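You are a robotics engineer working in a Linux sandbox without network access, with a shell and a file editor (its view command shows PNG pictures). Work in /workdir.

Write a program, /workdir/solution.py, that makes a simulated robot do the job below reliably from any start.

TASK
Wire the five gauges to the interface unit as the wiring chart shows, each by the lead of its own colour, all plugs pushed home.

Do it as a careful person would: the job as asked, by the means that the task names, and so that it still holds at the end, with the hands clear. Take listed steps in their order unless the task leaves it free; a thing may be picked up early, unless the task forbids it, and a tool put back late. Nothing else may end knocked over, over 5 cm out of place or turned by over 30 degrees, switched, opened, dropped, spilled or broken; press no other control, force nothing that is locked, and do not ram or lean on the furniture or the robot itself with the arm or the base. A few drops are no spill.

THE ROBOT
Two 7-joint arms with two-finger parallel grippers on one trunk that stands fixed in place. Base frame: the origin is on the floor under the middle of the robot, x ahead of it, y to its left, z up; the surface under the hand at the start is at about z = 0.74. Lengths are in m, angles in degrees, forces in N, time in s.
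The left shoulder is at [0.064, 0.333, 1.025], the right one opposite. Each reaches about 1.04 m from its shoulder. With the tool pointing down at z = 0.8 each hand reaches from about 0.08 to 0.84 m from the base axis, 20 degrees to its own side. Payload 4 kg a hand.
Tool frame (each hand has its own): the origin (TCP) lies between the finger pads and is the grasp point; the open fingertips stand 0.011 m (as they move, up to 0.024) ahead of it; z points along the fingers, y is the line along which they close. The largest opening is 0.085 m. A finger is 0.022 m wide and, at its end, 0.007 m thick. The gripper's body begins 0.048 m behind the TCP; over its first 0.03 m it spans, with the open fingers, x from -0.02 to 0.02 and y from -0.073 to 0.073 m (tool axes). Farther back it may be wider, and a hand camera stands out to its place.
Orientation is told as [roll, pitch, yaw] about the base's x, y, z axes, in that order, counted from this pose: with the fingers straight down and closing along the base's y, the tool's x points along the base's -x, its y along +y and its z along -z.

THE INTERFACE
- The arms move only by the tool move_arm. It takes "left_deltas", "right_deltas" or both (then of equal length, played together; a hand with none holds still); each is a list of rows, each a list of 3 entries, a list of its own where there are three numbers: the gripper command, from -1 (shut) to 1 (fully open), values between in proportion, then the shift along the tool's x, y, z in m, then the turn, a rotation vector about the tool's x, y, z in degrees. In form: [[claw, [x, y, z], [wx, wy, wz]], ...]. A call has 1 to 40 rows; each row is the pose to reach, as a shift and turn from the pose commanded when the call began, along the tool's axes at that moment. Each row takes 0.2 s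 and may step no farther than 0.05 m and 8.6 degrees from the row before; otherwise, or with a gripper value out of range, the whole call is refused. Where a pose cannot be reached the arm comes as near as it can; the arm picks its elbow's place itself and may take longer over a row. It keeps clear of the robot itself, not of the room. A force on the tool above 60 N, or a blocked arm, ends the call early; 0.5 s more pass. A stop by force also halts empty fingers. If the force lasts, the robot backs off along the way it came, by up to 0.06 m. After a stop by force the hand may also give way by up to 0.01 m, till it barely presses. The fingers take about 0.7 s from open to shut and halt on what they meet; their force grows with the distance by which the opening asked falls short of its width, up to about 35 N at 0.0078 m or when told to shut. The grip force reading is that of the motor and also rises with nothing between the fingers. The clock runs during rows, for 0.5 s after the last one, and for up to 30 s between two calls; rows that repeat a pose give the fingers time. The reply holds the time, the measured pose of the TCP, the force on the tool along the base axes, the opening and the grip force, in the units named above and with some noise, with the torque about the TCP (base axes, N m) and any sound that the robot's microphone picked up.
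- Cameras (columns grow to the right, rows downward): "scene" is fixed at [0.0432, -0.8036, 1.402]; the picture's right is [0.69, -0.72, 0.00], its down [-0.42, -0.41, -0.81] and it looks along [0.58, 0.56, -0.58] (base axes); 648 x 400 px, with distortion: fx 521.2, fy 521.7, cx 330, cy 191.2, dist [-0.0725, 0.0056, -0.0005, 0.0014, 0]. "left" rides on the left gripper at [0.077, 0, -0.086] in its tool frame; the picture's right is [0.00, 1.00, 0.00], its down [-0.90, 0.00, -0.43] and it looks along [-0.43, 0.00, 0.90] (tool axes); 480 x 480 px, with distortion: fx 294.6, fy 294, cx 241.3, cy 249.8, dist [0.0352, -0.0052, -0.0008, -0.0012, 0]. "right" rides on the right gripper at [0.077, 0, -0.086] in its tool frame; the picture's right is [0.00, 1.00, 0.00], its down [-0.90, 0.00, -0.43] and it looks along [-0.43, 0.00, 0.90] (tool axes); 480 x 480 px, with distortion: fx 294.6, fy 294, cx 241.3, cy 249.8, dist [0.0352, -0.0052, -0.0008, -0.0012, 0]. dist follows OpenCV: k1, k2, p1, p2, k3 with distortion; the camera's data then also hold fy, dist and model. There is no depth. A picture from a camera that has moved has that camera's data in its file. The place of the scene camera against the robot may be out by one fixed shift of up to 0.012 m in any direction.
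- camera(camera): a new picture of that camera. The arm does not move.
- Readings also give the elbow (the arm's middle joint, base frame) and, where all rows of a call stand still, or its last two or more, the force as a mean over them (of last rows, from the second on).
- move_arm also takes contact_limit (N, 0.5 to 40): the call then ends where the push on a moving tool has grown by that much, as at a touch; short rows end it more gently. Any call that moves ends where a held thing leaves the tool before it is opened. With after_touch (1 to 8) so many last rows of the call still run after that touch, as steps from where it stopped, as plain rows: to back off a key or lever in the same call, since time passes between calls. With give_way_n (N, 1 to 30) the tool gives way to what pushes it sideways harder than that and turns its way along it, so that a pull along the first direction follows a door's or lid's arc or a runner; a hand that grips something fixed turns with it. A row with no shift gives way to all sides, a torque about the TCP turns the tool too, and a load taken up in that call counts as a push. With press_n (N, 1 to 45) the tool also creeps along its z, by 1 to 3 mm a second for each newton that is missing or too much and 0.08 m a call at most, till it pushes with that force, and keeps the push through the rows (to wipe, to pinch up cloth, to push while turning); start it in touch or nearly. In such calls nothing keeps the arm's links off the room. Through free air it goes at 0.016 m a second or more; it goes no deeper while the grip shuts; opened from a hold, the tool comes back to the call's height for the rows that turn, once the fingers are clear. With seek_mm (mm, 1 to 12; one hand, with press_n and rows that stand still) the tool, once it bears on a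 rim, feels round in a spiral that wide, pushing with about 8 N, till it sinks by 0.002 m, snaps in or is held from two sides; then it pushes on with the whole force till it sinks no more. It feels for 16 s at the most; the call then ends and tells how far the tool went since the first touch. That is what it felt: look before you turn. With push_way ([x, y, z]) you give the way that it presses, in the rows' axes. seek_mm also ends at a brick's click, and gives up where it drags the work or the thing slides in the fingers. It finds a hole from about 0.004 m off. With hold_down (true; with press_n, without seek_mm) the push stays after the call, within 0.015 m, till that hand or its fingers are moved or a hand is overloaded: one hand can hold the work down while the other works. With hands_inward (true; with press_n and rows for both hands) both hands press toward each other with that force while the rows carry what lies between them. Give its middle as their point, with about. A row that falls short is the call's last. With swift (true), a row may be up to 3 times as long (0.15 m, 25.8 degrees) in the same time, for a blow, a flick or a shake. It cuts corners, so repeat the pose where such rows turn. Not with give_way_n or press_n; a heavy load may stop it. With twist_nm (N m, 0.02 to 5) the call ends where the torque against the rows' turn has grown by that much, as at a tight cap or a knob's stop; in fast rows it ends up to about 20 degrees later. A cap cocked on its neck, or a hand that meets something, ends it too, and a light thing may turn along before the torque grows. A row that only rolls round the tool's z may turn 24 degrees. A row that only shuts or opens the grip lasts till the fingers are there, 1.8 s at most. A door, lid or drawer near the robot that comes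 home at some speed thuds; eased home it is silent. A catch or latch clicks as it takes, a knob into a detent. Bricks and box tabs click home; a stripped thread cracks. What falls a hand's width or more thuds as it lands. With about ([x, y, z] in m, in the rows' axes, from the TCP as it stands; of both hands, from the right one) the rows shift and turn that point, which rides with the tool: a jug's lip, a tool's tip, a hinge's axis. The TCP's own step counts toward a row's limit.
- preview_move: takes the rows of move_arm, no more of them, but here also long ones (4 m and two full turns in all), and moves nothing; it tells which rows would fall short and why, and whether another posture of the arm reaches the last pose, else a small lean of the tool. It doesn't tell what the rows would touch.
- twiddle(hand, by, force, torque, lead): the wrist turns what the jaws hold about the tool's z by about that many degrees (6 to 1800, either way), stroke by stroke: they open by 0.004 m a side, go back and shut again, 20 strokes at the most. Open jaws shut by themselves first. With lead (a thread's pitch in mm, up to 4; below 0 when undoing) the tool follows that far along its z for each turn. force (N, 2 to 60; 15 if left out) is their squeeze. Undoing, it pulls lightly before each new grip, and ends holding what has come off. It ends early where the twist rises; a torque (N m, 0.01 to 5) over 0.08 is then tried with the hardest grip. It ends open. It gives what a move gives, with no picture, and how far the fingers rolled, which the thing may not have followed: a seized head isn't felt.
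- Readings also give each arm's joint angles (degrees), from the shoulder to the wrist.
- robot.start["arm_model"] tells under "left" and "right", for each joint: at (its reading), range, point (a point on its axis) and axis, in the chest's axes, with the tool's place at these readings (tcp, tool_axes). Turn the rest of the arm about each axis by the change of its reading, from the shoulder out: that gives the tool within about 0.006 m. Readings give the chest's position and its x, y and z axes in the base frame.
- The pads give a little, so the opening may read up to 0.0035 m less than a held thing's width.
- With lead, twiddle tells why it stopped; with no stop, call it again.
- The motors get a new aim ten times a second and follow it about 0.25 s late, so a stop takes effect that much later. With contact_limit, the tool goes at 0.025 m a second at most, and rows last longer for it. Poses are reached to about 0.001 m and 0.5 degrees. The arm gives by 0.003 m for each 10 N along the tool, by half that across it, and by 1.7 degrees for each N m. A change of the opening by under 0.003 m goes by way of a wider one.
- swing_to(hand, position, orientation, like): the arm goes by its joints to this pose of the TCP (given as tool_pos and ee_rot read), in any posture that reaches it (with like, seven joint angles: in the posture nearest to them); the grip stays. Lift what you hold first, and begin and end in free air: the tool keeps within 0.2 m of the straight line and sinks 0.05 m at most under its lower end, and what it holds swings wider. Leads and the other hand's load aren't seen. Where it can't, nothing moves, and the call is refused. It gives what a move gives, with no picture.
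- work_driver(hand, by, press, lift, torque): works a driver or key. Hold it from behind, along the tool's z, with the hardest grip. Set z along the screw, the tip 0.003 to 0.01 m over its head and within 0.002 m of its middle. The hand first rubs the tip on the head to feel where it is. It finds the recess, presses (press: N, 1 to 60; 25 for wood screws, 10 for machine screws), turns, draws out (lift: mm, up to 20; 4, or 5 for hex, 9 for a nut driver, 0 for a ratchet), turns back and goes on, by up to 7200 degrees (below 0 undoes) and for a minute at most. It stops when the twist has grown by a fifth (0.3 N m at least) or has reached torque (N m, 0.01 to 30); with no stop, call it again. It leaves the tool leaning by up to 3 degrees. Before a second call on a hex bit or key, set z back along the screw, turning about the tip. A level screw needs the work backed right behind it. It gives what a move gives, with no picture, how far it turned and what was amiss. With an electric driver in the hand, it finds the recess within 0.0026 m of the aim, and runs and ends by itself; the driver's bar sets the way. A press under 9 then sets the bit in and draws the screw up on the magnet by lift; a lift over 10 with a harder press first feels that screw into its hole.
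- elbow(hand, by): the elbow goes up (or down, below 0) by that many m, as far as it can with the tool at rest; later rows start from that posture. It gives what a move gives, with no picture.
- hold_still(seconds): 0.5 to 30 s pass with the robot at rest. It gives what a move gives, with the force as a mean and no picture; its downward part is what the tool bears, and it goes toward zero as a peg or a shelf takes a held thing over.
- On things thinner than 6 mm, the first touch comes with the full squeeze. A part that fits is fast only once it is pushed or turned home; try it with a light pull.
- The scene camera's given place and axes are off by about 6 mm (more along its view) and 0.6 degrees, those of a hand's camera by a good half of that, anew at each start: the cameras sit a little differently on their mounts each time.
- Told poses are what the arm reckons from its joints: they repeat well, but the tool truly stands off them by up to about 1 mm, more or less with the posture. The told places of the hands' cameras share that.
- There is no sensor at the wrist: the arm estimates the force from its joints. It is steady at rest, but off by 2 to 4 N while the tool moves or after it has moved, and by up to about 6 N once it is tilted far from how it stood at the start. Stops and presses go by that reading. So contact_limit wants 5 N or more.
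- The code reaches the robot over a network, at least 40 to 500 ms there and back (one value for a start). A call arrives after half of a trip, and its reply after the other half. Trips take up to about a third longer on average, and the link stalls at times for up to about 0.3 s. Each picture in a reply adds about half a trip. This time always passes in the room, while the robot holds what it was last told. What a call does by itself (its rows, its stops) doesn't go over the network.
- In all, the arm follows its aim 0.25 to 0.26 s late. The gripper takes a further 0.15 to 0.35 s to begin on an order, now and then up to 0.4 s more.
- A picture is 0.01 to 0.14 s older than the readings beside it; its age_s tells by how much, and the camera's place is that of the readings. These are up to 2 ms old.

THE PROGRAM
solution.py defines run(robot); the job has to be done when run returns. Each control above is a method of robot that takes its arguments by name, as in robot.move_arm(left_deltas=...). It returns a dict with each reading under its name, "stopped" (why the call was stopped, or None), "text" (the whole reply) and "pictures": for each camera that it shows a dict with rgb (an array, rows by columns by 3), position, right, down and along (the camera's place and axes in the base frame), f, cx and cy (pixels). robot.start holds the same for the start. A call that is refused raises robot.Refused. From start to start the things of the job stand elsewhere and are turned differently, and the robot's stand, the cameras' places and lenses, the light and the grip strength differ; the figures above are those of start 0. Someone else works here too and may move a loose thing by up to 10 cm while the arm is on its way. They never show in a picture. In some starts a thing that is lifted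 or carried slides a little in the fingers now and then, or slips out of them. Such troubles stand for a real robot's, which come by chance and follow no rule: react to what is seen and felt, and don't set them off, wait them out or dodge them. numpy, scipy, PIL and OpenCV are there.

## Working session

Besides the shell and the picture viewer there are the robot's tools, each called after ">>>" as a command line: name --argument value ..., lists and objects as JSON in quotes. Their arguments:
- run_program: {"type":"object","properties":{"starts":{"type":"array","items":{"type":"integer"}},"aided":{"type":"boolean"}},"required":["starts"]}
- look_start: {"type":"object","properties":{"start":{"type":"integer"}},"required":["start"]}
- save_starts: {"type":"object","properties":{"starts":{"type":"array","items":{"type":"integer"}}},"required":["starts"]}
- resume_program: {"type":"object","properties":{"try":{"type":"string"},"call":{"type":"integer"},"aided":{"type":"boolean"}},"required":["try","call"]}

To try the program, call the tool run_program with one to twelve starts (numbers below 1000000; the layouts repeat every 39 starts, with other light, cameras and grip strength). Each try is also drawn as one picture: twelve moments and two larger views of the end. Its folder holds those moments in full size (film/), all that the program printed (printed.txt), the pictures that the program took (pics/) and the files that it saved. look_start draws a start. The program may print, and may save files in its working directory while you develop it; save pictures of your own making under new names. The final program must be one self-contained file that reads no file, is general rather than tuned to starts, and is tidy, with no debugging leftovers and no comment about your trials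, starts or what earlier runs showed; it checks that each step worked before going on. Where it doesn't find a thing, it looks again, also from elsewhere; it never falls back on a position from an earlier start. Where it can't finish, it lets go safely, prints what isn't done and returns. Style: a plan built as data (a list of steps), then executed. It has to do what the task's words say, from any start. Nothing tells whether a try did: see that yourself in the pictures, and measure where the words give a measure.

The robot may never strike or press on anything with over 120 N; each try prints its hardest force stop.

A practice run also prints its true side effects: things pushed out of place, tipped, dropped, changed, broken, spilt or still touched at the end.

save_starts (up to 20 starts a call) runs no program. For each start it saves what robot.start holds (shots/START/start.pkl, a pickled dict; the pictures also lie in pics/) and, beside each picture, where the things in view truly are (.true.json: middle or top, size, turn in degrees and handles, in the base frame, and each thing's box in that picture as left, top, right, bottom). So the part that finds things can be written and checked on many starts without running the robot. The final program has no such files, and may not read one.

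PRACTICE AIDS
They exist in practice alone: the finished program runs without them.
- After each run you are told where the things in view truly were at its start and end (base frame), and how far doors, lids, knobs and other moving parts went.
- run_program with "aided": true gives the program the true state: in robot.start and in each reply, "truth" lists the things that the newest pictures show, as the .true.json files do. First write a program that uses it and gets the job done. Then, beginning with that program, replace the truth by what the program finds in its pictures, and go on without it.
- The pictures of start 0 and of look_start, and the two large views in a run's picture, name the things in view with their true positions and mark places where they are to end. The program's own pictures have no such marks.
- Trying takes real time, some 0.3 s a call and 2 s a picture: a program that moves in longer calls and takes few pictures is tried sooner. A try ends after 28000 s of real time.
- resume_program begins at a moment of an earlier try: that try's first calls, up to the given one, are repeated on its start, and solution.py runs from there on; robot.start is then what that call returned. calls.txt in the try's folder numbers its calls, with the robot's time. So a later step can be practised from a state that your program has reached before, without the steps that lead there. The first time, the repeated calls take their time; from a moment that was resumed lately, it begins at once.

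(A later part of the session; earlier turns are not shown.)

```bash
cd /workdir && cat src/40_chart.py src/50_plug.py
```

```text
# ---------------------------------------------------------------- chart

def hue_misfit(colours, name):
    """How far colours, balanced on something grey, are from a lead's hue."""
    shares = colours / (colours.sum(-1, keepdims=True) + 1e-6)
    return np.linalg.norm(shares - np.array(HUES.get(name, (1 / 3,) * 3)), axis=-1)


def read_gauge_sockets(views, gauges):
    """Which socket of the gauge frame belongs to each colour, by the colour of its ring."""
    rim = gauges.spokes(24) * (RING_INNER + gauges.ring_outer) / 2
    rings = np.array([np.nanmedian(np.concatenate([view.clear_at(gauges.hole(index) + rim) for view in views]), 0)
                      for index in range(5)])
    white = rings[rings.min(1).argmax()]
    _, sockets = optimize.linear_sum_assignment([hue_misfit(rings / white, name) for name in COLOURS])
    return dict(zip(COLOURS, sockets.tolist()))


def find_chart(view):
    """The row of each hue and the warp from (column, row) to pixels, or None.

    A row of the chart has a coloured disc at column 0 and a coloured bar at column 1.
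    """
    paper = ndimage.grey_closing(cv2.GaussianBlur(view.rgb, (0, 0), 1.5), (45, 45, 1))
    balanced = cv2.GaussianBlur(view.rgb, (0, 0), 0.8) / np.maximum(paper, 1)
    nearest = np.argmin([hue_misfit(balanced, name) for name in COLOURS], 0)
    on_paper = paper.min(-1) > 0.6 * np.percentile(paper.min(-1), 90)
    options = []
    for number in range(len(HUES)):
        mask = (on_paper & (nearest == number) & (balanced.max(-1) > 0.4)).astype(np.uint8)
        thickness = cv2.distanceTransform(mask, cv2.DIST_L2, 5)
        labels, count = ndimage.label(thickness > 1.5)
        blobs = []
        for label in range(1, count + 1):
            radius = thickness[labels == label].max()
            core = (labels == label) & (thickness > 0.6 * radius)
            blobs.append((np.argwhere(core).mean(0)[::-1], radius))
        options.append([(disc, bar) for (disc, radius), (bar, slim) in itertools.permutations(blobs, 2)
                        if slim < 0.6 * radius and 7 < (disc[0] - bar[0]) / radius < 14
                        and abs(disc[1] - bar[1]) < 3 * radius])
    for marks in map(np.array, itertools.product(*options)):
        heights = marks[:, 0, 1]
        spacing = max(np.median(np.diff(np.sort(heights))), 1.0)
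        rows = np.round((heights.max() - heights) / spacing)
        layout = np.array([[(0.0, row), (1.0, row)] for row in rows]).reshape(-1, 1, 2)
        warp = cv2.findHomography(layout, marks.reshape(-1, 1, 2))[0] if len(set(rows)) == len(HUES) else None
        if warp is not None and np.abs(cv2.perspectiveTransform(layout, warp) - marks.reshape(-1, 1, 2)).max() < 2.5:
            return rows, warp
    return None


def read_chart(view, label_view, interface):
    """The interface socket for each colour: the one labelled like the end of its row.  None if unclear."""
    chart = find_chart(view)
    if chart is None:
        return None
    rows, warp = chart
    across, down = np.meshgrid(np.arange(-16, 17), np.arange(-19, 20))
    patch = 0.0005 * (across[..., None] * interface.right + (45 - down[..., None]) * UP)
    labels = [label_view.at(interface.hole(index) + patch).mean(-1) for index in range(5)]
    across, down = np.meshgrid(np.arange(-30, 31), np.arange(-29, 30))
    likeness = []
    for row in rows:
        end = view.at_pixels(cv2.perspectiveTransform(np.dstack([1.955 + across / 294, row + down / 68.5]), warp))
        likeness.append([cv2.matchTemplate(np.nan_to_num(end.mean(-1)), np.nan_to_num(label),
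                                           cv2.TM_CCOEFF_NORMED).max() for label in labels])
    sockets = np.argmax(likeness, 1).tolist()
    left_over = set(range(5)) - set(sockets)
    if len(left_over) > 1 or np.max(likeness, 1).min() < 0.82:
        return None
    return dict(zip(COLOURS, [*sockets, *left_over]))


# ---------------------------------------------------------------- plugs

@dataclass
class Plug:
    colour: str
    middle: np.ndarray
    yaw: float
    pitch: float = 0.0
    score: float = 0.0

    @property
    def axis(self):
        return bearing(self.yaw, self.pitch)

    @property
    def rest_height(self):
        """Of its middle over the bench, with its lower rim resting there."""
        return BODY_RADIUS * np.cos(np.radians(self.pitch)) + BODY_HALF * abs(self.axis[2])


def patch(along, across, yaw):
    """Level offsets of a grid of points laid along a heading, or along each of several."""
    along, across = (grid.reshape(-1, 1) for grid in np.meshgrid(along, across))
    yaw = np.asarray(yaw, float)[..., None]
    return along * bearing(yaw) + across * bearing(yaw + 90)


class BenchMap:
    """What one picture shows on the bench before the boxes, as layers with a cell for each millimetre."""

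    def __init__(self, view, bench, panels, middle, reach):
        self.view = view
        steps = np.arange(-reach, reach, 0.001)
        self.origin = np.array([middle[0] - reach, middle[1] - reach, bench + BODY_RADIUS])
        self.points = np.stack(np.meshgrid(middle[0] + steps, middle[1] + steps, self.origin[2:],
                                           indexing="ij"), -1)[:, :, 0]
        rgb = view.clear_at(self.points)
        on_bench = self.points + (self.points - view.position) * BODY_RADIUS / (view.position[2] - self.origin[2])
        self.seen = np.isfinite(rgb[..., 0]) & np.all([panel.gap(on_bench) > 0.002 for panel in panels], 0)
        nearest_seen = ndimage.distance_transform_edt(~self.seen, return_distances=False, return_indices=True)
        rgb = np.nan_to_num(rgb[tuple(nearest_seen)]).clip(1, 255)
        ground = cv2.medianBlur(rgb.astype(np.uint8), 71).astype(np.float32)
        for _ in range(2):
            light = (rgb / ground).mean(-1)
            bare = self.seen & (hue_misfit(rgb / ground, "white") < 0.04) & (light > 0.7) & (light < 1.15)
            weight = bare[..., None] * np.ones(3, np.float32)
            ground = (cv2.blur(rgb * weight, (45, 45)) + 0.01 * ground) / (cv2.blur(weight, (45, 45)) + 0.01)
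        balanced = rgb / ground
        misfits = np.array([hue_misfit(balanced, name) for name in COLOURS])
        nearest, lit = misfits.argmin(0), balanced.max(-1) > 0.45
        self.layers = {name: (nearest == number) & lit for number, name in enumerate(COLOURS)}
        headroom = np.clip(255 - ground.min(-1), 20, 0.55 * ground.min(-1))
        self.layers["white"] &= rgb.min(-1) - ground.min(-1) > 0.4 * headroom
        self.layers["lead"] = np.any(list(self.layers.values()), 0)
        self.layers["dark"] = self.seen & (balanced.max(-1) < 0.65) & ~self.layers["lead"]
        self.layers["seen"] = self.seen
        self.plugs = {colour: self.find_plugs(colour) for colour in COLOURS}

    def share(self, layer, points):
        """The share of each set of points that lies in a layer."""
        cells = np.rint((points[..., :2] - self.origin[:2]) / 0.001).astype(int)
        inside = np.all((cells >= 0) & (cells < len(self.seen)), -1)
        cells = cells * inside[..., None]
        return (self.layers[layer][cells[..., 0], cells[..., 1]] & inside).mean(-1)

    def find_plugs(self, colour):
        """Plugs lying here: a coloured body, a dark boot and a cable in one line."""
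        thick = cv2.blur(self.layers[colour].astype(np.float32), (13, 13)) > 0.5
        booted = cv2.dilate(cv2.erode(self.layers["dark"].astype(np.uint8), np.ones((3, 3))), np.ones((41, 41)))
        places = self.points[::2, ::2][(thick & (booted > 0))[::2, ::2]]
        yaws = np.arange(-180, 180, 6)

        def share(layer, along, across):
            return np.array([self.share(layer, places[:, None] + patch(along, across, yaw) / 1000) for yaw in yaws])

        body = share(colour, np.linspace(-12, 12, 7), (-5, 0, 5))
        boot = share("dark", (-21, -19, -17), (-2, 0, 2))
        cable = np.max([share(colour, (-36, -32, -28), side) for side in (-1.5, 0, 1.5)], 0)
        spill = share(colour, (-10, 0, 10), (-10, 10)) + share(colour, (-20, 20), (-6, 6))
        score = body * (0.3 + 0.5 * boot + 0.2 * cable) - 0.15 * spill
        found = []
        for cell in np.argsort(-score.max(0)):
            best = score[:, cell].argmax()
            if score[best, cell] > 0.45 and all(np.linalg.norm(places[cell] - plug.middle) > 0.013 for plug in found):
                found.append(Plug(colour, places[cell], float(yaws[best]), score=score[best, cell]))
        for plug in found:
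            cable = self.cable(plug)[:14]
            plug.score *= 0.4 + 0.6 * (self.share(colour, cable) + 0.05) / (self.share("seen", cable) + 0.1)
        return sorted((plug for plug in found if plug.score > 0.42), key=lambda plug: -plug.score)

    def cable(self, plug):
        """Points along a plug's own cable from the boot on, 4 mm apart."""
        points, yaw = [plug.middle + BOOT_END * plug.axis], plug.yaw + 180
        turns = np.arange(-24, 25, 4)
        for _ in range(30):
            ahead = points[-1] + patch(np.linspace(0.002, 0.014, 7), (-0.0015, 0, 0.0015), yaw + turns)
            yaw += turns[(self.share(plug.colour, ahead) - 0.004 * np.abs(turns)).argmax()]
            points.append(points[-1] + 0.004 * bearing(yaw))
        return np.array(points)

    def stroke(self, points, radius):
        """The cells within a radius of a line through points."""
        cells = np.rint((np.array(points) - self.origin)[:, 1::-1] / 0.001).astype(np.int32)
        return cv2.polylines(np.zeros(self.seen.shape, np.uint8), [cells], False, 1, round(2000 * radius)) > 0

    def mark_others(self, plug, cable):
        """Make the layer "others" of all leads but this plug and the beginning of its cable."""
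        body = self.stroke([plug.middle - 0.011 * plug.axis, plug.middle + 0.012 * plug.axis], BODY_RADIUS + 0.002)
        pin = self.stroke([plug.middle, plug.middle + PIN_TIP * plug.axis], 0.004)
        own = (body | self.stroke(cable, CABLE_RADIUS + 0.0015)) & self.layers[plug.colour] | pin & self.layers["white"]
        self.layers["others"] = ndimage.binary_opening(self.layers["lead"] & ~own, np.ones((2, 2)))


def outline(view, middles, axes):
    """Pixels on the edges of plugs seen from behind, their outward normals, and which edges are the boot's."""
    middles, axes = middles[:, None], axes[:, None]
    eye = view.position - middles
    near = unit(eye - axes * (eye * axes).sum(-1, keepdims=True))
    side = np.cross(axes, near)
    edges = [  # from and to, as (along, radius, angle from the side that faces the camera)
        (False, (-0.012, BODY_RADIUS, 87), (0.012, BODY_RADIUS, 87), 10),
        (False, (0.012, BODY_RADIUS, -87), (-0.012, BODY_RADIUS, -87), 10),
        (False, (BODY_HALF, BODY_RADIUS, 65), (BODY_HALF, BODY_RADIUS, -65), 12),
        (False, (-BODY_HALF, BODY_RADIUS, 135), (-BODY_HALF, BODY_RADIUS, 110), 3),
        (False, (-BODY_HALF, BODY_RADIUS, -110), (-BODY_HALF, BODY_RADIUS, -135), 3),
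        (True, (BOOT_END, BOOT_END_RADIUS, 85), (-BODY_HALF, BOOT_RADIUS, 85), 6),
        (True, (-BODY_HALF, BOOT_RADIUS, 70), (-BODY_HALF, BOOT_RADIUS, -70), 10),
        (True, (-BODY_HALF, BOOT_RADIUS, -85), (BOOT_END, BOOT_END_RADIUS, -85), 6),
        (True, (BOOT_END, CABLE_RADIUS, -50), (BOOT_END, CABLE_RADIUS, 50), 4),
    ]
    pixels, normals, on_boot = [], [], []
    for boot, begin, end, count in edges:
        along, radius, angle = np.linspace(begin, end, count).T[..., None]
        angle = np.radians(angle)
        line = view.project(middles + along * axes + radius * (np.cos(angle) * near + np.sin(angle) * side))
        pixels.append(line)
        normals.append(unit(np.gradient(line, axis=1))[..., ::-1] * (-1, 1))
        on_boot += [boot] * count
    return np.hstack(pixels), np.hstack(normals), np.array(on_boot)


def fit_plug(view, plug, along, across, yaw=0, pitch=0):
    """Shift a plug level and turn it, by at most these amounts, till its outline lies on the picture's edges."""
    def rate(poses, blur):
        pixels, normals, on_boot = outline(view, poses[:, :3], bearing(poses[:, 3], poses[:, 4]))
        step = view.edge(pixels, blur * normals)
        strength = np.where(on_boot, step.max(-1).clip(0), np.abs(step).max(-1))
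        return (strength / (strength + 0.4)).mean(1)

    freedoms = [(*along * bearing(plug.yaw), 0, 0), (*across * bearing(plug.yaw + 90), 0, 0),
                (0, 0, 0, yaw, 0), (0, 0, 0, 0, pitch)]
    pose, score = best_fit(rate, [*plug.middle, plug.yaw, plug.pitch], list(filter(any, freedoms)))
    return Plug(plug.colour, pose[:3], wrap(pose[3]), pose[4], score)


def slide_in_sight(view, point, normal, anchor):
    """Where the line of sight through a point meets the plane through `anchor`."""
    ray = point - view.position
    return point + ray * ((anchor - point) @ normal) / (ray @ normal)
```

```bash
cd /workdir && cat src/60_grasp.py dev/wrap.py dev/ld.py dev/show.py
```

```text
# ---------------------------------------------------------------- where to grasp

@dataclass
class Block:
    """Something in the hand's way, as an upright box, and what it costs to touch it."""
    middle: np.ndarray
    yaw: float
    half_length: float
    half_width: float
    top: float
    cost: float

    def depth(self, points):
        offset = points - self.middle
        return np.min([self.half_length - np.abs(offset @ bearing(self.yaw)),
                       self.half_width - np.abs(offset @ bearing(self.yaw + 90)), self.top - points[..., 2]], 0)


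@dataclass
class Grasp:
    """The fingers come down at `entry` from the grasp and slide there, pushing hanging cables aside."""
    position: np.ndarray
    yaw: float
    width: float
    entry: np.ndarray
    on_body: bool
    reverse: bool
    cost: float


@functools.lru_cache(None)
def hand_hull(width):
    """Points on the outside of the gripper at this opening, in the tool's axes."""
    half = width / 2
    corners = [(0.011, half + 0.007, 0.025), (0.011, half + 0.014, 0.0), (0.014, half + 0.031, -0.027),
               (0.014, 0.067, -0.07), (0.03, 0.03, -0.09), (0.04, 0.0, -0.09), (0.02, 0.0, -0.048),
               (0.02, half + 0.01, -0.018), (0.011, half, -0.012), (0.011, half, 0.025)]
    edge = np.concatenate([np.linspace(*pair, 3, endpoint=False) for pair in zip(corners, np.roll(corners, -1, 0))])
    return np.concatenate([edge * (x, y, 1) for x in (-1, 0, 1) for y in (-1, 1)])


def crowding(blocks, positions, axes, width):
    """The cost of having the hand at each of these positions."""
    points = positions[:, None] + hand_hull(width) @ axes.T
    cost = np.zeros(len(positions))
    for block in blocks:
        if block.depth(positions).max() > -0.08:
            cost += block.cost * np.clip(block.depth(points).max(1) / 0.002 + 1, 0, 3)
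    return cost


def plan_grasp(area, plug, blocks, bench, by_cable=False):
    """The best way to take a plug.  Where none serves for plugging it in, one to move it to a better place."""
    cable = area.cable(plug)
    area.mark_others(plug, cable)
    holds = [(plug.middle, plug.yaw, True, 5.0 * by_cable)]
    for k in range(3, len(cable) - 2, 2):
        if area.share(plug.colour, cable[k - 2:k + 3]) > 0.7:
            holds.append((cable[k], heading(cable[k - 2] - cable[k + 2]), False, 2.5 + 0.04 * k))
    grasps = []
    for (point, course, on_body, cost), skew, reverse in itertools.product(holds, (0, -15, 15, -30, 30), (0, 1)):
        yaw = wrap(course + skew + 180 * reverse)
        if abs(yaw) > MOST_YAW:
            continue
        axes, width = tool_axes(yaw, WORK_LEAN), PICK_OPENING + 0.0004 * abs(skew) - 0.008 * (not on_body)
        position = np.r_[point[:2], bench + TIP_DROP + 0.0003] - GRIP_BEHIND * on_body * bearing(yaw)
        along, across = np.zeros((2, 1))
        if on_body and not skew:
            along, across = (0.005 * grid.ravel() for grid in np.mgrid[-10:11, -8:9])
        level = along[:, None] * bearing(yaw) + across[:, None] * bearing(yaw + 90)
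        entries = level + np.where(across, 0.015, np.where(along, 0.0045, 0.0))[:, None] * UP
        length, reach = np.arange(-0.016, 0.021, 0.002), width / 2 + 0.01
        beneath = patch(length, np.linspace(-reach, reach, 22), yaw)
        fingers = patch(length[4:], np.outer((-1, 1), width / 2 + np.arange(0, 0.008, 0.002)), yaw)
        here = 30 * area.share("others", position + beneath)
        detour = 0.15 + 0.25 * here + 0.15 * (across != 0) + 0.1 * (along > 0) + 8 * np.hypot(along, across)
        costs = (30 * area.share("others", position + level[:, None] + beneath)
                 + 6 * (across == 0) * area.share("lead", position + level[:, None] + fingers)
                 + detour * entries.any(1)
                 + np.max([crowding(blocks, position + way, axes, width)
                           for way in (entries, entries - level / 2, 0 * entries)], 0))
        cost += costs.min() + 0.05 * abs(skew) + 2.0 * reverse * on_body + 9 * (not in_reach(position, axes))
        grasps.append(Grasp(position, yaw, width, entries[costs.argmin()], on_body, bool(reverse), cost))
    return min(grasps, key=lambda grasp: grasp.cost)


def plan_shift(area, plug, blocks, panels, position, axes, pulling):
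    """The level shift of the hand that brings the plug it holds to the freest place nearby."""
    shifts = (np.array([0.03, 0.045, 0.06, 0.08])[:, None, None] * bearing(np.arange(0, 360, 15))).reshape(-1, 3)
    places = plug.middle + shifts
    around = places[:, None] + patch(np.arange(-0.035, 0.026, 0.002), np.arange(-0.024, 0.025, 0.002), plug.yaw * pulling)
    gaps = np.min([panel.gap(places) for panel in panels], 0)
    costs = (30 * area.share("others", around) + 3 * (1 - area.share("seen", around))
             + 60 * (np.abs(gaps - 0.14) - 0.06).clip(0) + 3 * pulling * (unit(shifts) @ plug.axis + 0.7).clip(0)
             + crowding(blocks, position + shifts, axes, PICK_OPENING)
             + crowding(blocks, position + shifts / 3, axes, 2 * BODY_RADIUS))
    return shifts[costs.argmin()]


# ---------------------------------------------------------------- in what order

@dataclass(eq=False)
class Socket:
    """A socket, the colour of the lead that belongs in it, and how far the work on it has come."""
    colour: str
    panel: Panel
    index: int
    plug: Plug = None   # the loose plug that is meant for it
    cost: float = 0.0   # of grasping that plug
    tries: int = 0
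    filled: bool = False
    checked: bool = False

    @property
    def goal(self):
        return Plug(self.colour, self.panel.hole(self.index) - BODY_HALF * self.panel.inward, self.panel.yaw)

    def __str__(self):
        return f"{self.colour} plug in socket {self.index + 1} of the {self.panel.name}"


def cable_course(first, second):
    """About where a lead comes to lie between its two plugs."""
    part = np.linspace(0, 1, 40)[:, None]
    begin, end = (plug.middle + BOOT_END * plug.axis for plug in (first, second))
    bulge = np.arange(0.02, 0.4, 0.01)[:, None, None]
    courses = (begin + (end - begin) * part ** 2 * (3 - 2 * part)
               - 3 * bulge * part * (1 - part) * (first.axis * (1 - part) + second.axis * part))
    return courses[np.abs(np.linalg.norm(np.diff(courses, axis=1), axis=-1).sum(1) - CABLE_LENGTH).argmin()]


def covering(course, plug):
    """How likely a cable on this course gets in the way of grasping a plug."""
    return float(np.exp(-(np.linalg.norm((course - plug.middle)[:, :2], axis=1).min() / 0.035) ** 2))


def best_order(sockets):
    """The sockets that have a loose plug, in the order in which the fewest plugs get buried or dragged about."""
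    waiting = tuple(socket for socket in sockets if socket.plug)
    mates = {one: other for one, other in itertools.permutations(sockets, 2) if one.colour == other.colour}

    @functools.lru_cache(None)
    def harms(socket, mate_is_loose):
        mate, goal = mates[socket], socket.goal
        course = cable_course(goal, mate.plug)[:18] if mate_is_loose else cable_course(goal, mate.goal)
        harm = {other: covering(course, other.plug) for other in waiting}
        if mate_is_loose:
            span = mate.plug.middle - goal.middle
            crossed = span @ (mate.goal.middle - goal.middle) < 0
            harm[mate] += 0.4 * crossed + np.clip(np.linalg.norm(span) / 0.1 - 3, 0, 1.5)
        return harm

    @functools.lru_cache(None)
    def finish(left):
        options = []
        for socket in left:
            rest = tuple(other for other in left if other is not socket)
            cost, order = finish(rest)
            cost += sum(harms(socket, mates[socket] in rest)[other] for other in rest)
            options.append((cost + socket.cost * 0.7 ** (len(waiting) - len(left)), [socket, *order]))
        return min(options, key=lambda option: option[0], default=(0.0, []))

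    return finish(waiting)[1]




# ======== dev wrapper
import pickle as _pk, sys as _sys, traceback as _tb
_run=run
def run(robot):
    np.set_printoptions(precision=4,suppress=True,linewidth=250,legacy='1.25')
    L=open('log.txt','w'); st=dict(n=0,pic=0,t=0,job=None)
    def log(*a): print(*a,file=L,flush=True)
    def caller():
        f=_sys._getframe(2); names=[]
        while f:
            if isinstance(f.f_locals.get('self'),Job) and f.f_code.co_name!='w': names.append(f.f_code.co_name)
            f=f.f_back
        return names[0] if names else '?'
    class Proxy:
        start=robot.start; Refused=robot.Refused
        def __getattr__(s,name):
            fn=getattr(robot,name)
            def call(**k):
                r=fn(**k); st['n']+=1; who=caller()
                if name=='camera':
                    j=st['job']; pic=dict(r['pictures'][k['camera']]); rgb=pic.pop('rgb')
                    pic['png']=cv2.imencode('.png',np.asarray(rgb))[1]
                    _pk.dump(dict(pic=pic,truth=r.get('truth'),mount=j.hand.mount_error,bench=j.bench,panels=[(p.middle,p.yaw) for p in j.panels],held=getattr(j,'held',None),
                        pose=(j.hand.position,j.hand.axes),done=[(x.colour,j.panels.index(x.panel),x.index,x.filled) for x in j.sockets]),open('p%03d_%s.pkl'%(st['pic'],who),'wb'))
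                    log('#%d PIC %d %s'%(st['n'],st['pic'],who)); st['pic']+=1
                    for t in r.get('truth') or []:
                        d=np.array(t.get('centre',[0,0,0]))-j.hand.position
                        if t['name'].endswith('plug') and np.linalg.norm(d[:2])<0.025 and d[2]>-0.12: log('      TRUE',t['name'],t['centre'],t['yaw']+90,t['tilt'],'in hand',(j.hand.axes.T@d*1e3).round(1))
                else:
                    st['t']=r.get('time')
                    log('#%d %s t=%s'%(st['n'],who,r.get('time')),r['right_tool_pos'],r['right_ee_rot'],'F',r['right_wrist_force'],'o',r['right_opening'],(r['stopped'] or '')[:110],r.get('heard') or '','J',*np.rint(r['right_joint angles']).astype(int))
                return r
            return call
    def spy(owner,name,show=lambda a,r:r):
        f=owner[name] if isinstance(owner,dict) else getattr(owner,name)
        def w(*a,**k):
            if name in ('connect','inspect'): log('==',name,repr(a[1]))
            try: r=f(*a,**k)
            except Setback as e: log('  !!',name,e); raise
            if not (name in ('fit_plug','size_up') and 'survey' in [x.name for x in _tb.extract_stack()]): log('  >',name,show(a,r))
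            return r
        w.__name__=name
        if isinstance(owner,dict): owner[name]=w
        else: setattr(owner,name,w)
    Plug.__repr__=lambda p:'%s%s y%.1f p%.1f s%.2f'%(p.colour,p.middle,p.yaw,p.pitch,p.score)
    Socket.__repr__=lambda s:s.colour[0]+s.panel.name[0].upper()
    Grasp.__repr__=lambda g:'GRASP%s y%.0f w%.3f e%s body%d rev%d c%.2f'%(g.position,g.yaw,g.width,(np.array([bearing(g.yaw),bearing(g.yaw+90)])@g.entry*1e3).round(),g.on_body,g.reverse,g.cost)
    g=globals()
    for n in ('fit_plug','check_panel','read_chart','plan_shift'): spy(g,n)
    spy(g,'finger_sighting',lambda a,r:r[2])
    init=Job.__init__
    def ini(s,r): st['job']=s; init(s,r)
    Job.__init__=ini
    shows=dict(calibrate=lambda a,r:(round(r,2),a[0].hand.mount_error,[(p.middle,round(p.yaw,1)) for p in a[0].panels],round(a[0].bench,4)),
      survey=lambda a,r:[(s,s.plug,round(s.cost,1)) for s in a[0].sockets if s.plug], plan=lambda a,r:[x.subjects[0] for x in r if x.action=='connect'], sight_held=lambda a,r:a[0].held and ((a[0].held[1]*1e3).round(1),round(np.degrees(np.arcsin(a[0].held[2][2])),1)))
    for n in ('calibrate','survey','sight_held','plan','size_up','push','standing_out','fit_for','set_aside','connect','inspect'):
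        if hasattr(Job,n): spy(Job,n,shows.get(n,lambda a,r:r))
    try: _run(Proxy())
    except Exception: log(_tb.format_exc()); print(_tb.format_exc()[-600:])
    print('t',st['t'],'pics',st['pic'],'done',sum(s.filled and s.checked for s in st['job'].sockets))
import glob,pickle,json,sys,time
src=''.join(open(f).read() for f in sorted(glob.glob('/workdir/src/*.py')))
exec(compile(src,'SRC','exec'))
from PIL import Image
np.set_printoptions(precision=4,suppress=True,linewidth=200)
def load(d):
    s=pickle.load(open(d+'/setup.pkl','rb'))
    G=Panel('gauge frame',0.055,0.0121,False,0.28,((0,0.062),(0.03,0.16)),*s['G']); I=Panel('interface unit',0.041,0.011,True,0.212,((0,0.072),),*s['I'])
    return [View(p,s['mount']) for p in s['pics']],G,I
def mont(ims,cols,out='/workdir/v/m.png',scale=1,labels=None):
    ims=[np.ascontiguousarray(np.clip(np.nan_to_num(i),0,255).astype(np.uint8)) for i in ims]
    ims=[np.dstack([i]*3) if i.ndim==2 else i for i in ims]
    if scale!=1: ims=[cv2.resize(i,None,fx=scale,fy=scale,interpolation=cv2.INTER_CUBIC if scale>1 else cv2.INTER_AREA) for i in ims]
    if labels:
        for i,l in zip(ims,labels): cv2.putText(i,str(l),(3,14),0,0.5,(255,0,255),1)
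    h=max(i.shape[0] for i in ims)+2;w=max(i.shape[1] for i in ims)+2
    rows=(len(ims)+cols-1)//cols
    M=np.zeros((rows*h,cols*w,3),np.uint8)
    for k,i in enumerate(ims): M[k//cols*h:k//cols*h+i.shape[0],k%cols*w:k%cols*w+i.shape[1]]=i
    Image.fromarray(M).save(out)
SETUPS=sorted(glob.glob('/workdir/runs/008_start*'),key=lambda d:int(d.split('start')[1]))
def truth_start(n):
    out=[]
    for f in glob.glob('/workdir/shots/%d/pics/*.true.json'%n):
        for t in json.load(open(f))['things']:
            if t['name'].endswith('plug') and not any(t['name']==o['name'] and t['centre']==o['centre'] for o in out): out.append(t)
    return out
PAL=dict(red=(255,0,0),green=(0,200,0),blue=(40,80,255),yellow=(255,220,0),white=(255,255,255),dark=(0,0,0))
def draw_map(m,plugs=()):
    im=np.where(m.seen[...,None],110,60)*np.ones(3); im=im.astype(np.uint8)
    for k,c in PAL.items(): im[m.layers[k]]=c
    for p in plugs:
        a=((p.middle-m.origin)[:2]*1000)[::-1]; b=a+p.axis[:2][::-1]*25
        cv2.line(im,tuple(np.rint(a).astype(int).tolist()),tuple(np.rint(b).astype(int).tolist()),(255,0,255),1)
    return im[::-1,::-1]
def draw_fit(v,p,half=50,sc=4):
    px,nr,b=outline(v,p.middle[None],p.axis[None]); c=np.rint(px[0].mean(0)).astype(int)
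    g=np.arange(-half,half,1/sc); im=np.nan_to_num(v.at_pixels(np.dstack(np.meshgrid(g+c[0],g+c[1])))).astype(np.uint8)
    for q,n in zip(px[0],nr[0]):
        a=(q-c+half)*sc; cv2.line(im,tuple(np.rint(a).astype(int).tolist()),tuple(np.rint(a+n*3).astype(int).tolist()),(255,0,255),1)
    return im
def pic(d,n):
    f=glob.glob('/workdir/runs/%s/p%03d_*.pkl'%(d,n))[0]; s=pickle.load(open(f,'rb'))
    s['pic']['rgb']=cv2.imdecode(s['pic']['png'],1); s['name']=f.split('/')[-1][1:-4]
    s['v']=View(s['pic'],s['mount'])
    s['G']=Panel('gauge frame',0.055,0.0121,False,0.28,((0,0.062),(0.03,0.16)),*s['panels'][0]); s['I']=Panel('interface unit',0.041,0.011,True,0.212,((0,0.072),),*s['panels'][1])
    return s
exec(open('/workdir/dev/ld.py').read())
# usage: show.py cols scale run n n n run n n ...   (n followed by c = crop at fingers)
ims=[];lab=[]
for a in sys.argv[3:]:
    if 'start' in a: d=a; continue
    s=pic(d,int(a.rstrip('c'))); im=s['v'].rgb
    if a.endswith('c'): im=cv2.resize(im[215:375,165:325],None,fx=3,fy=3,interpolation=cv2.INTER_CUBIC)
    ims.append(im[::-1,::-1]); lab.append(d.split('start')[1]+':'+s['name'])
mont(ims,int(sys.argv[1]),scale=float(sys.argv[2]),labels=lab)
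```

```bash
cd /workdir && cat src/70_job.py
```

```text
# ---------------------------------------------------------------- the job

@dataclass
class Step:
    """An entry of a plan: the name of an action of the job, and what it acts on."""
    action: str
    subjects: tuple = ()


PREPARATION = [Step("make_room"), Step("sight_fingers"), Step("find_boxes"), Step("read_wiring"), Step("feel_bench")]
MOST_TRIES, MOST_PLANS = 9, 45


class Job:
    def __init__(self, robot):
        self.hand, self.idle_hand = Hand(robot, "right"), Hand(robot, "left")
        self.troubles = (Setback, robot.Refused)
        self.gauges = Panel("gauge frame", 0.055, 0.0121, False, 0.28, ((0.0, 0.062), (0.03, 0.16)))
        self.interface = Panel("interface unit", 0.041, 0.011, True, 0.212, ((0.0, 0.072),))
        self.panels = (self.gauges, self.interface)
        self.bench, self.bench_doubt = BENCH_ABOUT, 0.01
        self.sightings, self.fingers, self.close_views = [], None, {}
        self.sockets = []
        self.held = None   # colour, middle and axis of the plug in the fingers, in the tool's axes

    def execute(self, plan):
        """Work off a list of steps up to the first that fails; gives the steps that are left."""
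        for number, step in enumerate(plan):
            try:
                getattr(self, step.action)(*step.subjects)
            except self.troubles as trouble:
                print(step.action, *step.subjects, "-", trouble)
                self.recover()
                return plan[number:]
        return []

    def recover(self):
        """Lay down whatever is held and lift the hand clear."""
        for action in (self.lay_down, self.let_go, self.rise):
            try:
                action()
            except self.troubles as trouble:
                print(action.__name__, "-", trouble)

    # ------------------------------------------------------------ preparation

    def make_room(self):
        self.idle_hand.move([0.33, 0.30, 1.10], tool_axes(20, 0))
        self.keep_posture()

    def keep_posture(self):
        """Have the wrist bent the way that leaves it room to turn to both sides."""
        if self.hand.joints[5] > 0:
            self.hand.move([0.52, -0.35, 1.02], tool_axes(0, 50))
            self.hand.swing([0.52, -0.35, 1.02], 50, like=[-76, 31, -96, 133, -76, -35, -93])

    def sight_fingers(self):
        self.hand.grip(0.0)
        view = self.hand.look()
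        self.fingers = finger_sighting(view, *self.hand.pose_in(view))

    def calibrate(self):
        self.hand.mount_error, misfit = adjust(self.sightings, self.fingers, self.panels, self.hand.mount_error,
                                               self.bench + SOCKET_HEIGHT, self.bench_doubt)
        return misfit

    def find_boxes(self):
        """Find both rows of sockets, then measure them, and the camera's mount, from several sides."""
        hand, missing = self.hand, list(self.panels)
        hand.width = FULL_OPENING
        self.sightings = []
        for eye in ((0.31, -0.35, 1.04), (0.31, -0.15, 1.04), (0.31, -0.55, 1.04), (0.22, -0.35, 1.08)):
            if missing:
                view = hand.look_from(eye, 0, 35)
                found = [panel for panel in missing if find_panel(view, panel, self.bench + SOCKET_HEIGHT)]
                self.sightings += ring_sightings(view, found, 0.006)
                missing = [panel for panel in missing if panel not in found]
        if missing:
            raise Setback(f"the {missing[0].name} was not found")
        for panel, turn, lean, distance in ((self.gauges, 0, 15, 0.25), (self.gauges, -35, 35, 0.24),
                                            (self.gauges, 35, 35, 0.24), (self.interface, 35, 35, 0.24),
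                                            (self.interface, -35, 35, 0.24), (self.interface, 0, 20, 0.2)):
            yaw = panel.yaw + turn
            view = hand.look_from(panel.middle - distance * bearing(yaw, lean - 73), yaw, lean)
            self.close_views[panel, turn] = view
            self.sightings += ring_sightings(view, self.panels, 0.013)
            misfit = self.calibrate()
        if misfit > 0.8:
            raise Setback("the pictures of the sockets disagree")

    def read_wiring(self):
        box = self.interface
        for back, aside, lean in ((0.14, 0.0, 50), (0.13, 0.06, 58), (0.13, -0.06, 58), (0.22, 0.0, 55)):
            view = self.hand.look_from(box.middle - back * box.inward + aside * box.right + 0.23 * UP, 0, lean)
            channels = read_chart(view, self.close_views[box, 0], box)
            if channels:
                gauges = read_gauge_sockets([self.close_views[self.gauges, turn] for turn in (-35, 0, 35)], self.gauges)
                self.sockets = [Socket(colour, panel, places[colour]) for colour in COLOURS
                                for panel, places in ((self.gauges, gauges), (box, channels))]
                return
        raise Setback("the chart could not be read")

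    def feel_bench(self):
        """Touch a bare spot of the bench to learn how low the fingers can go."""
        hand, area = self.hand, self.map_bench(0.0, 0.0)
        gaps = np.min([panel.gap(area.points) for panel in self.panels], 0)
        room = ndimage.distance_transform_edt(area.seen & ~area.layers["lead"] & ~area.layers["dark"] & (gaps > 0.03))
        merit = room.clip(0, 30) - 50 * np.abs(gaps - 0.1) - 20 * np.abs(area.points[..., 1] - hand.aim[1])
        spot = area.points.reshape(-1, 3)[merit.argmax()]
        hand.width = 2 * BODY_RADIUS
        hand.move([*spot[:2], self.bench + TIP_DROP + 0.022], tool_axes(0, WORK_LEAN), rest=1)
        hand.feel(hand.aim - 0.045 * UP)
        hand.move(hand.aim - 0.002 * UP, rest=2, touching=True)
        felt = hand.position[2] - TIP_DROP
        self.rise()
        if abs(felt + SOCKET_HEIGHT - self.gauges.middle[2]) > 0.008:
            raise Setback("the bench was not felt where the sockets show it")
        self.bench, self.bench_doubt = felt, 0.0003
        self.calibrate()

    # ------------------------------------------------------------ planning

    def map_bench(self, aside, back):
        self.keep_posture()
        self.hand.width = FULL_OPENING
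        middle = (self.gauges.hole(0) + self.interface.hole(4)) / 2 + (-0.17 - back, aside, -SOCKET_HEIGHT)
        return BenchMap(self.hand.look_down(middle, 0.36, 3, 0), self.bench, self.panels, middle, 0.3)

    def loose_plugs(self, area, colours):
        """The plugs on a map but for those that sit in their sockets."""
        seated = [slide_in_sight(area.view, socket.goal.middle, UP, area.origin)
                  for socket in self.sockets if socket.filled]
        return [plug for colour in colours for plug in area.plugs[colour]
                if all(np.linalg.norm(plug.middle - place) > 0.011 for place in seated)]

    def blocks(self, loose=()):
        blocks = [Block(panel.middle + (setback + 0.1) * panel.inward, panel.yaw, 0.1, panel.width / 2,
                        self.bench + height, 8.0) for panel in self.panels for setback, height in panel.tiers]
        plugs = [(socket.goal, 3.0) for socket in self.sockets if socket.filled] + [(plug, 0.5) for plug in loose]
        return blocks + [Block(plug.middle - 0.003 * plug.axis, plug.yaw, 0.02, BODY_RADIUS,
                               plug.middle[2] + BODY_RADIUS - 0.001, cost) for plug, cost in plugs]

    def size_up(self, area, plug):
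        """A plug of a map, measured more closely, and how to grasp it."""
        others = [other for other in self.loose_plugs(area, COLOURS) if other is not plug and other.score > 0.7]
        plug = fit_plug(area.view, plug, along=0.006, across=0.004, yaw=14)
        return plug, plan_grasp(area, plug, self.blocks(others), self.bench)

    def survey(self):
        """Find the loose plugs and give each empty socket the one that lies on its side."""
        empty = {colour: [socket for socket in self.sockets if socket.colour == colour and not socket.filled]
                 for colour in COLOURS}
        seen, found = [], {}
        for number, place in enumerate(((0.16, 0), (-0.16, 0), (-0.33, 0.03), (0, 0.1), (0.33, 0.03))):
            area = self.map_bench(*place)
            seen += [(plug, area) for plug in self.loose_plugs(area, COLOURS)]
            seen.sort(key=lambda pair: 0.3 * abs(pair[0].middle[1] - pair[1].view.position[1]) - pair[0].score)
            found = {colour: [] for colour in COLOURS}
            for plug, area in seen:
                same = found[plug.colour]
                if len(same) < len(empty[plug.colour]) and all(
                        np.linalg.norm(plug.middle - other.middle) > 0.012 for other, _ in same):
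                    same.append((plug, area))
            if number and all(sum(plug.score > 0.7 for plug, _ in found[colour]) == len(empty[colour])
                              for colour in COLOURS):
                break
        for socket in self.sockets:
            socket.plug = None
        for colour in COLOURS:
            ways = [[np.sum((plug.middle - socket.goal.middle) ** 2) for socket in empty[colour]]
                    for plug, _ in found[colour]]
            for row, column in zip(*optimize.linear_sum_assignment(ways)) if ways else ():
                (plug, area), socket = found[colour][row], empty[colour][column]
                if socket.tries < MOST_TRIES:
                    socket.plug, grasp = self.size_up(area, plug)
                    socket.cost = grasp.cost

    def plan(self):
        """The steps that remain: the connections in their best order, then a check of every plug."""
        if not all(socket.filled or socket.tries >= MOST_TRIES for socket in self.sockets):
            self.survey()
        waiting = best_order(self.sockets)
        in_a_row = sorted(self.sockets, key=lambda socket: socket.goal.middle[1])
        return ([Step("connect", (socket,)) for socket in waiting]
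                + [Step("inspect", (socket,)) for socket in in_a_row if waiting or not socket.checked])

    # ------------------------------------------------------------ handling a plug

    def rise(self):
        if self.hand.aim[2] < self.bench + SAFE_HEIGHT - 0.005:
            self.hand.move([self.hand.aim[0] - 0.01, self.hand.aim[1], self.bench + SAFE_HEIGHT])

    def let_go(self):
        if self.hand.width == 0:
            self.hand.grip(self.hand.opening + 0.01)
        self.held = None

    def connect(self, socket):
        """Take the plug that is meant for a socket and push it home."""
        hand, expected = self.hand, socket.plug
        socket.plug = None
        self.rise()
        self.keep_posture()
        area = BenchMap(hand.look_down(expected.middle, 0.275, 7, 4), self.bench, self.panels, expected.middle, 0.15)
        near = [plug for plug in self.loose_plugs(area, [socket.colour])
                if np.linalg.norm(plug.middle - expected.middle) < 0.025]
        if not near:
            raise Setback("the plug is no longer where it lay")
        plug, grasp = self.size_up(area, min(near, key=lambda plug: np.linalg.norm(plug.middle - expected.middle) / 0.05 - plug.score))
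        socket.tries += 1
        for other in self.sockets:
            other.checked = False
        self.pick_up(plug, grasp)
        if not self.fit_for(socket):
            self.set_aside(area, plug, grasp.on_body)
            raise Setback("the plug had to be moved to a better place first")
        self.carry(socket)
        self.insert(socket)
        self.inspect(socket)

    def pick_up(self, plug, grasp):
        hand, axes, position = self.hand, tool_axes(grasp.yaw, WORK_LEAN), grasp.position
        hand.width = grasp.width
        hand.move(position + 0.16 * UP - (0.015, 0, 0), axes)
        hand.move(position + 0.06 * UP, rest=1)
        upright = grasp.on_body and not grasp.reverse
        if upright:
            close = fit_plug(hand.look(), plug, along=0.007, across=0.005, yaw=8)
            if close.score < 0.2:
                raise Setback("the plug is no longer where it lay")
            position = position + close.middle - plug.middle
            axes = tool_axes(grasp.yaw + wrap(close.yaw - plug.yaw), WORK_LEAN)
            plug = close
        entry, over = position + grasp.entry, position + grasp.entry * UP
        hand.move([*entry[:2], position[2] + 0.05], axes, rest=1)
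        hand.feel(entry)
        if grasp.entry.any():
            hand.feel(over)
            hand.feel(position)
        hand.grip(0.0)
        if hand.opening < 0.0008:
            raise Setback("the fingers closed on nothing")
        if upright and abs(hand.opening - 2 * BODY_RADIUS) < 0.0015:
            self.held = plug.colour, hand.axes.T @ (plug.middle - hand.position), hand.axes.T @ bearing(grasp.yaw)
            self.sight_held()
        if grasp.entry.any():
            hand.move(hand.aim + 0.004 * UP, touching=True)
            hand.move(hand.aim + entry - over, step=0.01, touching=True)

    def held_plug(self, position, axes):
        colour, middle, axis = self.held
        axis = unit(axes @ (axis * (1, 0, 1)))
        return Plug(colour, position + axes @ (middle * (1, 0, 1)), heading(axis), np.degrees(np.arcsin(axis[2])))

    def sight_held(self):
        """Measure how the plug sits in the fingers; gives the picture."""
        view = self.hand.look()
        position, axes = self.hand.pose_in(view)
        plug = self.held_plug(position, axes)
        plug.middle = slide_in_sight(view, plug.middle, axes[:, 2], position + GRIP_DEPTH * axes[:, 2])
        plug = fit_plug(view, plug, along=0.008, across=0.0015, pitch=25)
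        if plug.score > 0.3:
            self.held = plug.colour, axes.T @ (plug.middle - position), axes.T @ plug.axis
        return view

    def home_pose(self, socket):
        """The pose of the hand when the plug that it holds is home."""
        _, middle, axis = self.held
        axes = tool_axes(socket.panel.yaw, np.clip(np.degrees(np.arcsin(axis[2])), LEAST_LEAN, MOST_LEAN))
        return socket.goal.middle + PIN_TIP * socket.goal.axis - axes @ ((middle + PIN_TIP * axis) * (1, 0, 1)), axes

    def fit_for(self, socket):
        """Whether the plug sits so that it can go home before the fingers meet the box."""
        if self.held is None:
            return False
        position, axes = self.home_pose(socket)
        fingertip = position + axes @ (-FINGER_HALF_WIDTH, 0, 0.025)
        return socket.panel.gap(fingertip) > 0.0015 and abs((axes @ self.held[2])[2]) < 0.1

    def set_aside(self, area, plug, on_body):
        """Bring what is held to a free place and lower it, turned toward the sockets if it is held by its body."""
        hand = self.hand
        low = np.r_[hand.aim[:2], self.bench + TIP_DROP + 0.001]
        shift = plan_shift(area, plug, self.blocks(), self.panels, low, hand.aim_axes, pulling=not on_body)
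        yaw = np.clip(heading(hand.aim_axes[:, 2]) - plug.yaw * on_body, -MOST_YAW, MOST_YAW)
        axes = tool_axes(yaw, WORK_LEAN)
        self.held = None
        hand.move(hand.aim + shift + 0.008 * UP, step=0.012)
        if crowding(self.blocks(), np.array([low + shift]), axes, PICK_OPENING)[0] == 0:
            hand.move(hand.aim, axes)
        hand.feel(low + shift)
        self.let_go()

    def lay_down(self):
        if self.held is None or self.hand.opening < BODY_RADIUS:
            return
        hand = self.hand
        back = max(0.0, 0.1 - min(panel.gap(hand.aim) for panel in self.panels))
        hand.move(hand.aim - (back / 3, 0, 0), step=0.01)
        hand.move([hand.aim[0] - back * 2 / 3, hand.aim[1], self.bench + 0.1], step=0.02, rest=1)
        plug = self.held_plug(hand.position, hand.axes)
        area = BenchMap(hand.look(), self.bench, self.panels, plug.middle, 0.15)
        area.layers["others"] = area.layers["lead"] & ~area.layers[plug.colour]
        self.set_aside(area, plug, on_body=True)

    def carry(self, socket):
        """Carry the plug over the other leads to its socket, and look at both once more."""
        hand, panel = self.hand, socket.panel
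        home, axes = self.home_pose(socket)
        over = home + 0.042 * UP
        lifted = np.r_[hand.aim[:2], over[2]]
        clear = lifted - max(0.0, 0.08 - (over - lifted) @ panel.inward) * panel.inward
        way = [(lifted, hand.aim_axes), (clear, hand.aim_axes),
               (over - 0.08 * panel.inward, axes), (over - 0.022 * panel.inward, axes)]
        if not hand.travel(way, step=0.02, rest=2) or hand.opening < 0.011:
            raise Setback("the plug was lost or caught on the way")
        view = self.sight_held()
        (right, inward), score = check_panel(view, panel)
        if not self.fit_for(socket):
            raise Setback("the plug has slid too far in the fingers")

    def push(self, home, inward):
        """Push the held plug toward home till it bears hard; true if it snapped in or went all the way."""
        hand, free = self.hand, self.hand.force
        aim, snapped = home - 0.003 * inward, False
        for _ in range(7):
            hand.move(aim, step=0.002, rest=1, touching=True)
            snapped = snapped or "snap" in hand.heard
            short, force = (home - hand.position) @ inward, (free - hand.force) @ inward
            enough = 14 if snapped or short < -0.001 else 10.5 if short > 0.008 else 21
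            if force > enough:
                break
            aim = aim + inward * np.clip((min(enough, 16) + 3 - force) / 1800, 0.003, 0.008)
        hand.move(hand.position, step=0.004, touching=True)
        return snapped or short < 0.0015

    def insert(self, socket):
        """Push the plug home; where the pin misses the hole, feel for it above and below."""
        hand, inward = self.hand, socket.panel.inward
        home, axes = self.home_pose(socket)
        rises = [0.0, 0.0025, -0.0025, 0.005, -0.005, 0.0075]
        while rises:
            aim = home + rises.pop(0) * UP
            hand.move(aim - 0.019 * inward, axes, step=0.01, rest=2)
            if self.push(aim, inward):
                socket.filled = True
                self.let_go()
                return
            early = (aim - hand.position) @ inward - (PIN_TIP - BODY_HALF)
            hand.move(aim - 0.019 * inward, step=0.005)
            if len(rises) == 5:
                rises.sort(key=lambda rise: abs(rise - 1.5 * early))
        raise Setback("the pin did not find the hole")

    # ------------------------------------------------------------ checking

    def grip_pose(self, socket):
        axes = tool_axes(socket.panel.yaw, WORK_LEAN)
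        return socket.goal.middle - GRIP_BEHIND * socket.panel.inward + (TIP_DROP - BODY_RADIUS) * UP, axes

    def standing_out(self, socket, turn=0):
        """How far a socket's plug is seen to stand out from home; None if none is seen there."""
        hand = self.hand
        position = self.grip_pose(socket)[0] + 0.065 * UP - 0.012 * socket.panel.inward
        hand.width = PICK_OPENING
        if hand.aim[2] < position[2] - 0.03:
            hand.move([*hand.aim[:2], position[2] - 0.03])
        hand.move(position, tool_axes(socket.panel.yaw + turn, WORK_LEAN), rest=2)
        view = hand.look()
        (right, inward), _ = check_panel(view, socket.panel)
        plug = fit_plug(view, socket.goal, along=0.009, across=0.004, yaw=8)
        if plug.score < 0.25:
            return None
        return (socket.goal.middle - plug.middle) @ socket.panel.inward + inward

    def inspect(self, socket):
        """See that a plug is home; in doubt, feel for it with the fingers and push it."""
        hand, inward = self.hand, socket.panel.inward
        out = self.standing_out(socket)
        if out is None or out > 0.001:
            home, axes = self.grip_pose(socket)
            position = home - (0.002 if out is None else out) * inward
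            hand.move(position + 0.04 * UP, axes, rest=1)
            hand.feel(position)
            hand.grip(0.0)
            if abs(hand.opening - 2 * BODY_RADIUS) > 0.005:
                socket.filled, socket.checked = False, True
                raise Setback("the socket is empty")
            self.push(home, inward)
            self.let_go()
            self.standing_out(socket)
        socket.filled = socket.checked = True


def run(robot):
    job = Job(robot)
    plan = PREPARATION
    for _ in range(3):
        plan = job.execute(plan)
    if plan:
        print("Not done: no gauge is wired.")
        return
    for _ in range(MOST_PLANS):
        plan = job.plan()
        if not plan:
            break
        job.execute(plan)
        job.rise()
    job.hand.move(job.hand.aim + (-0.12, 0, 0.05))
    for socket in job.sockets:
        if not (socket.filled and socket.checked):
            print("Not done:", socket)
```

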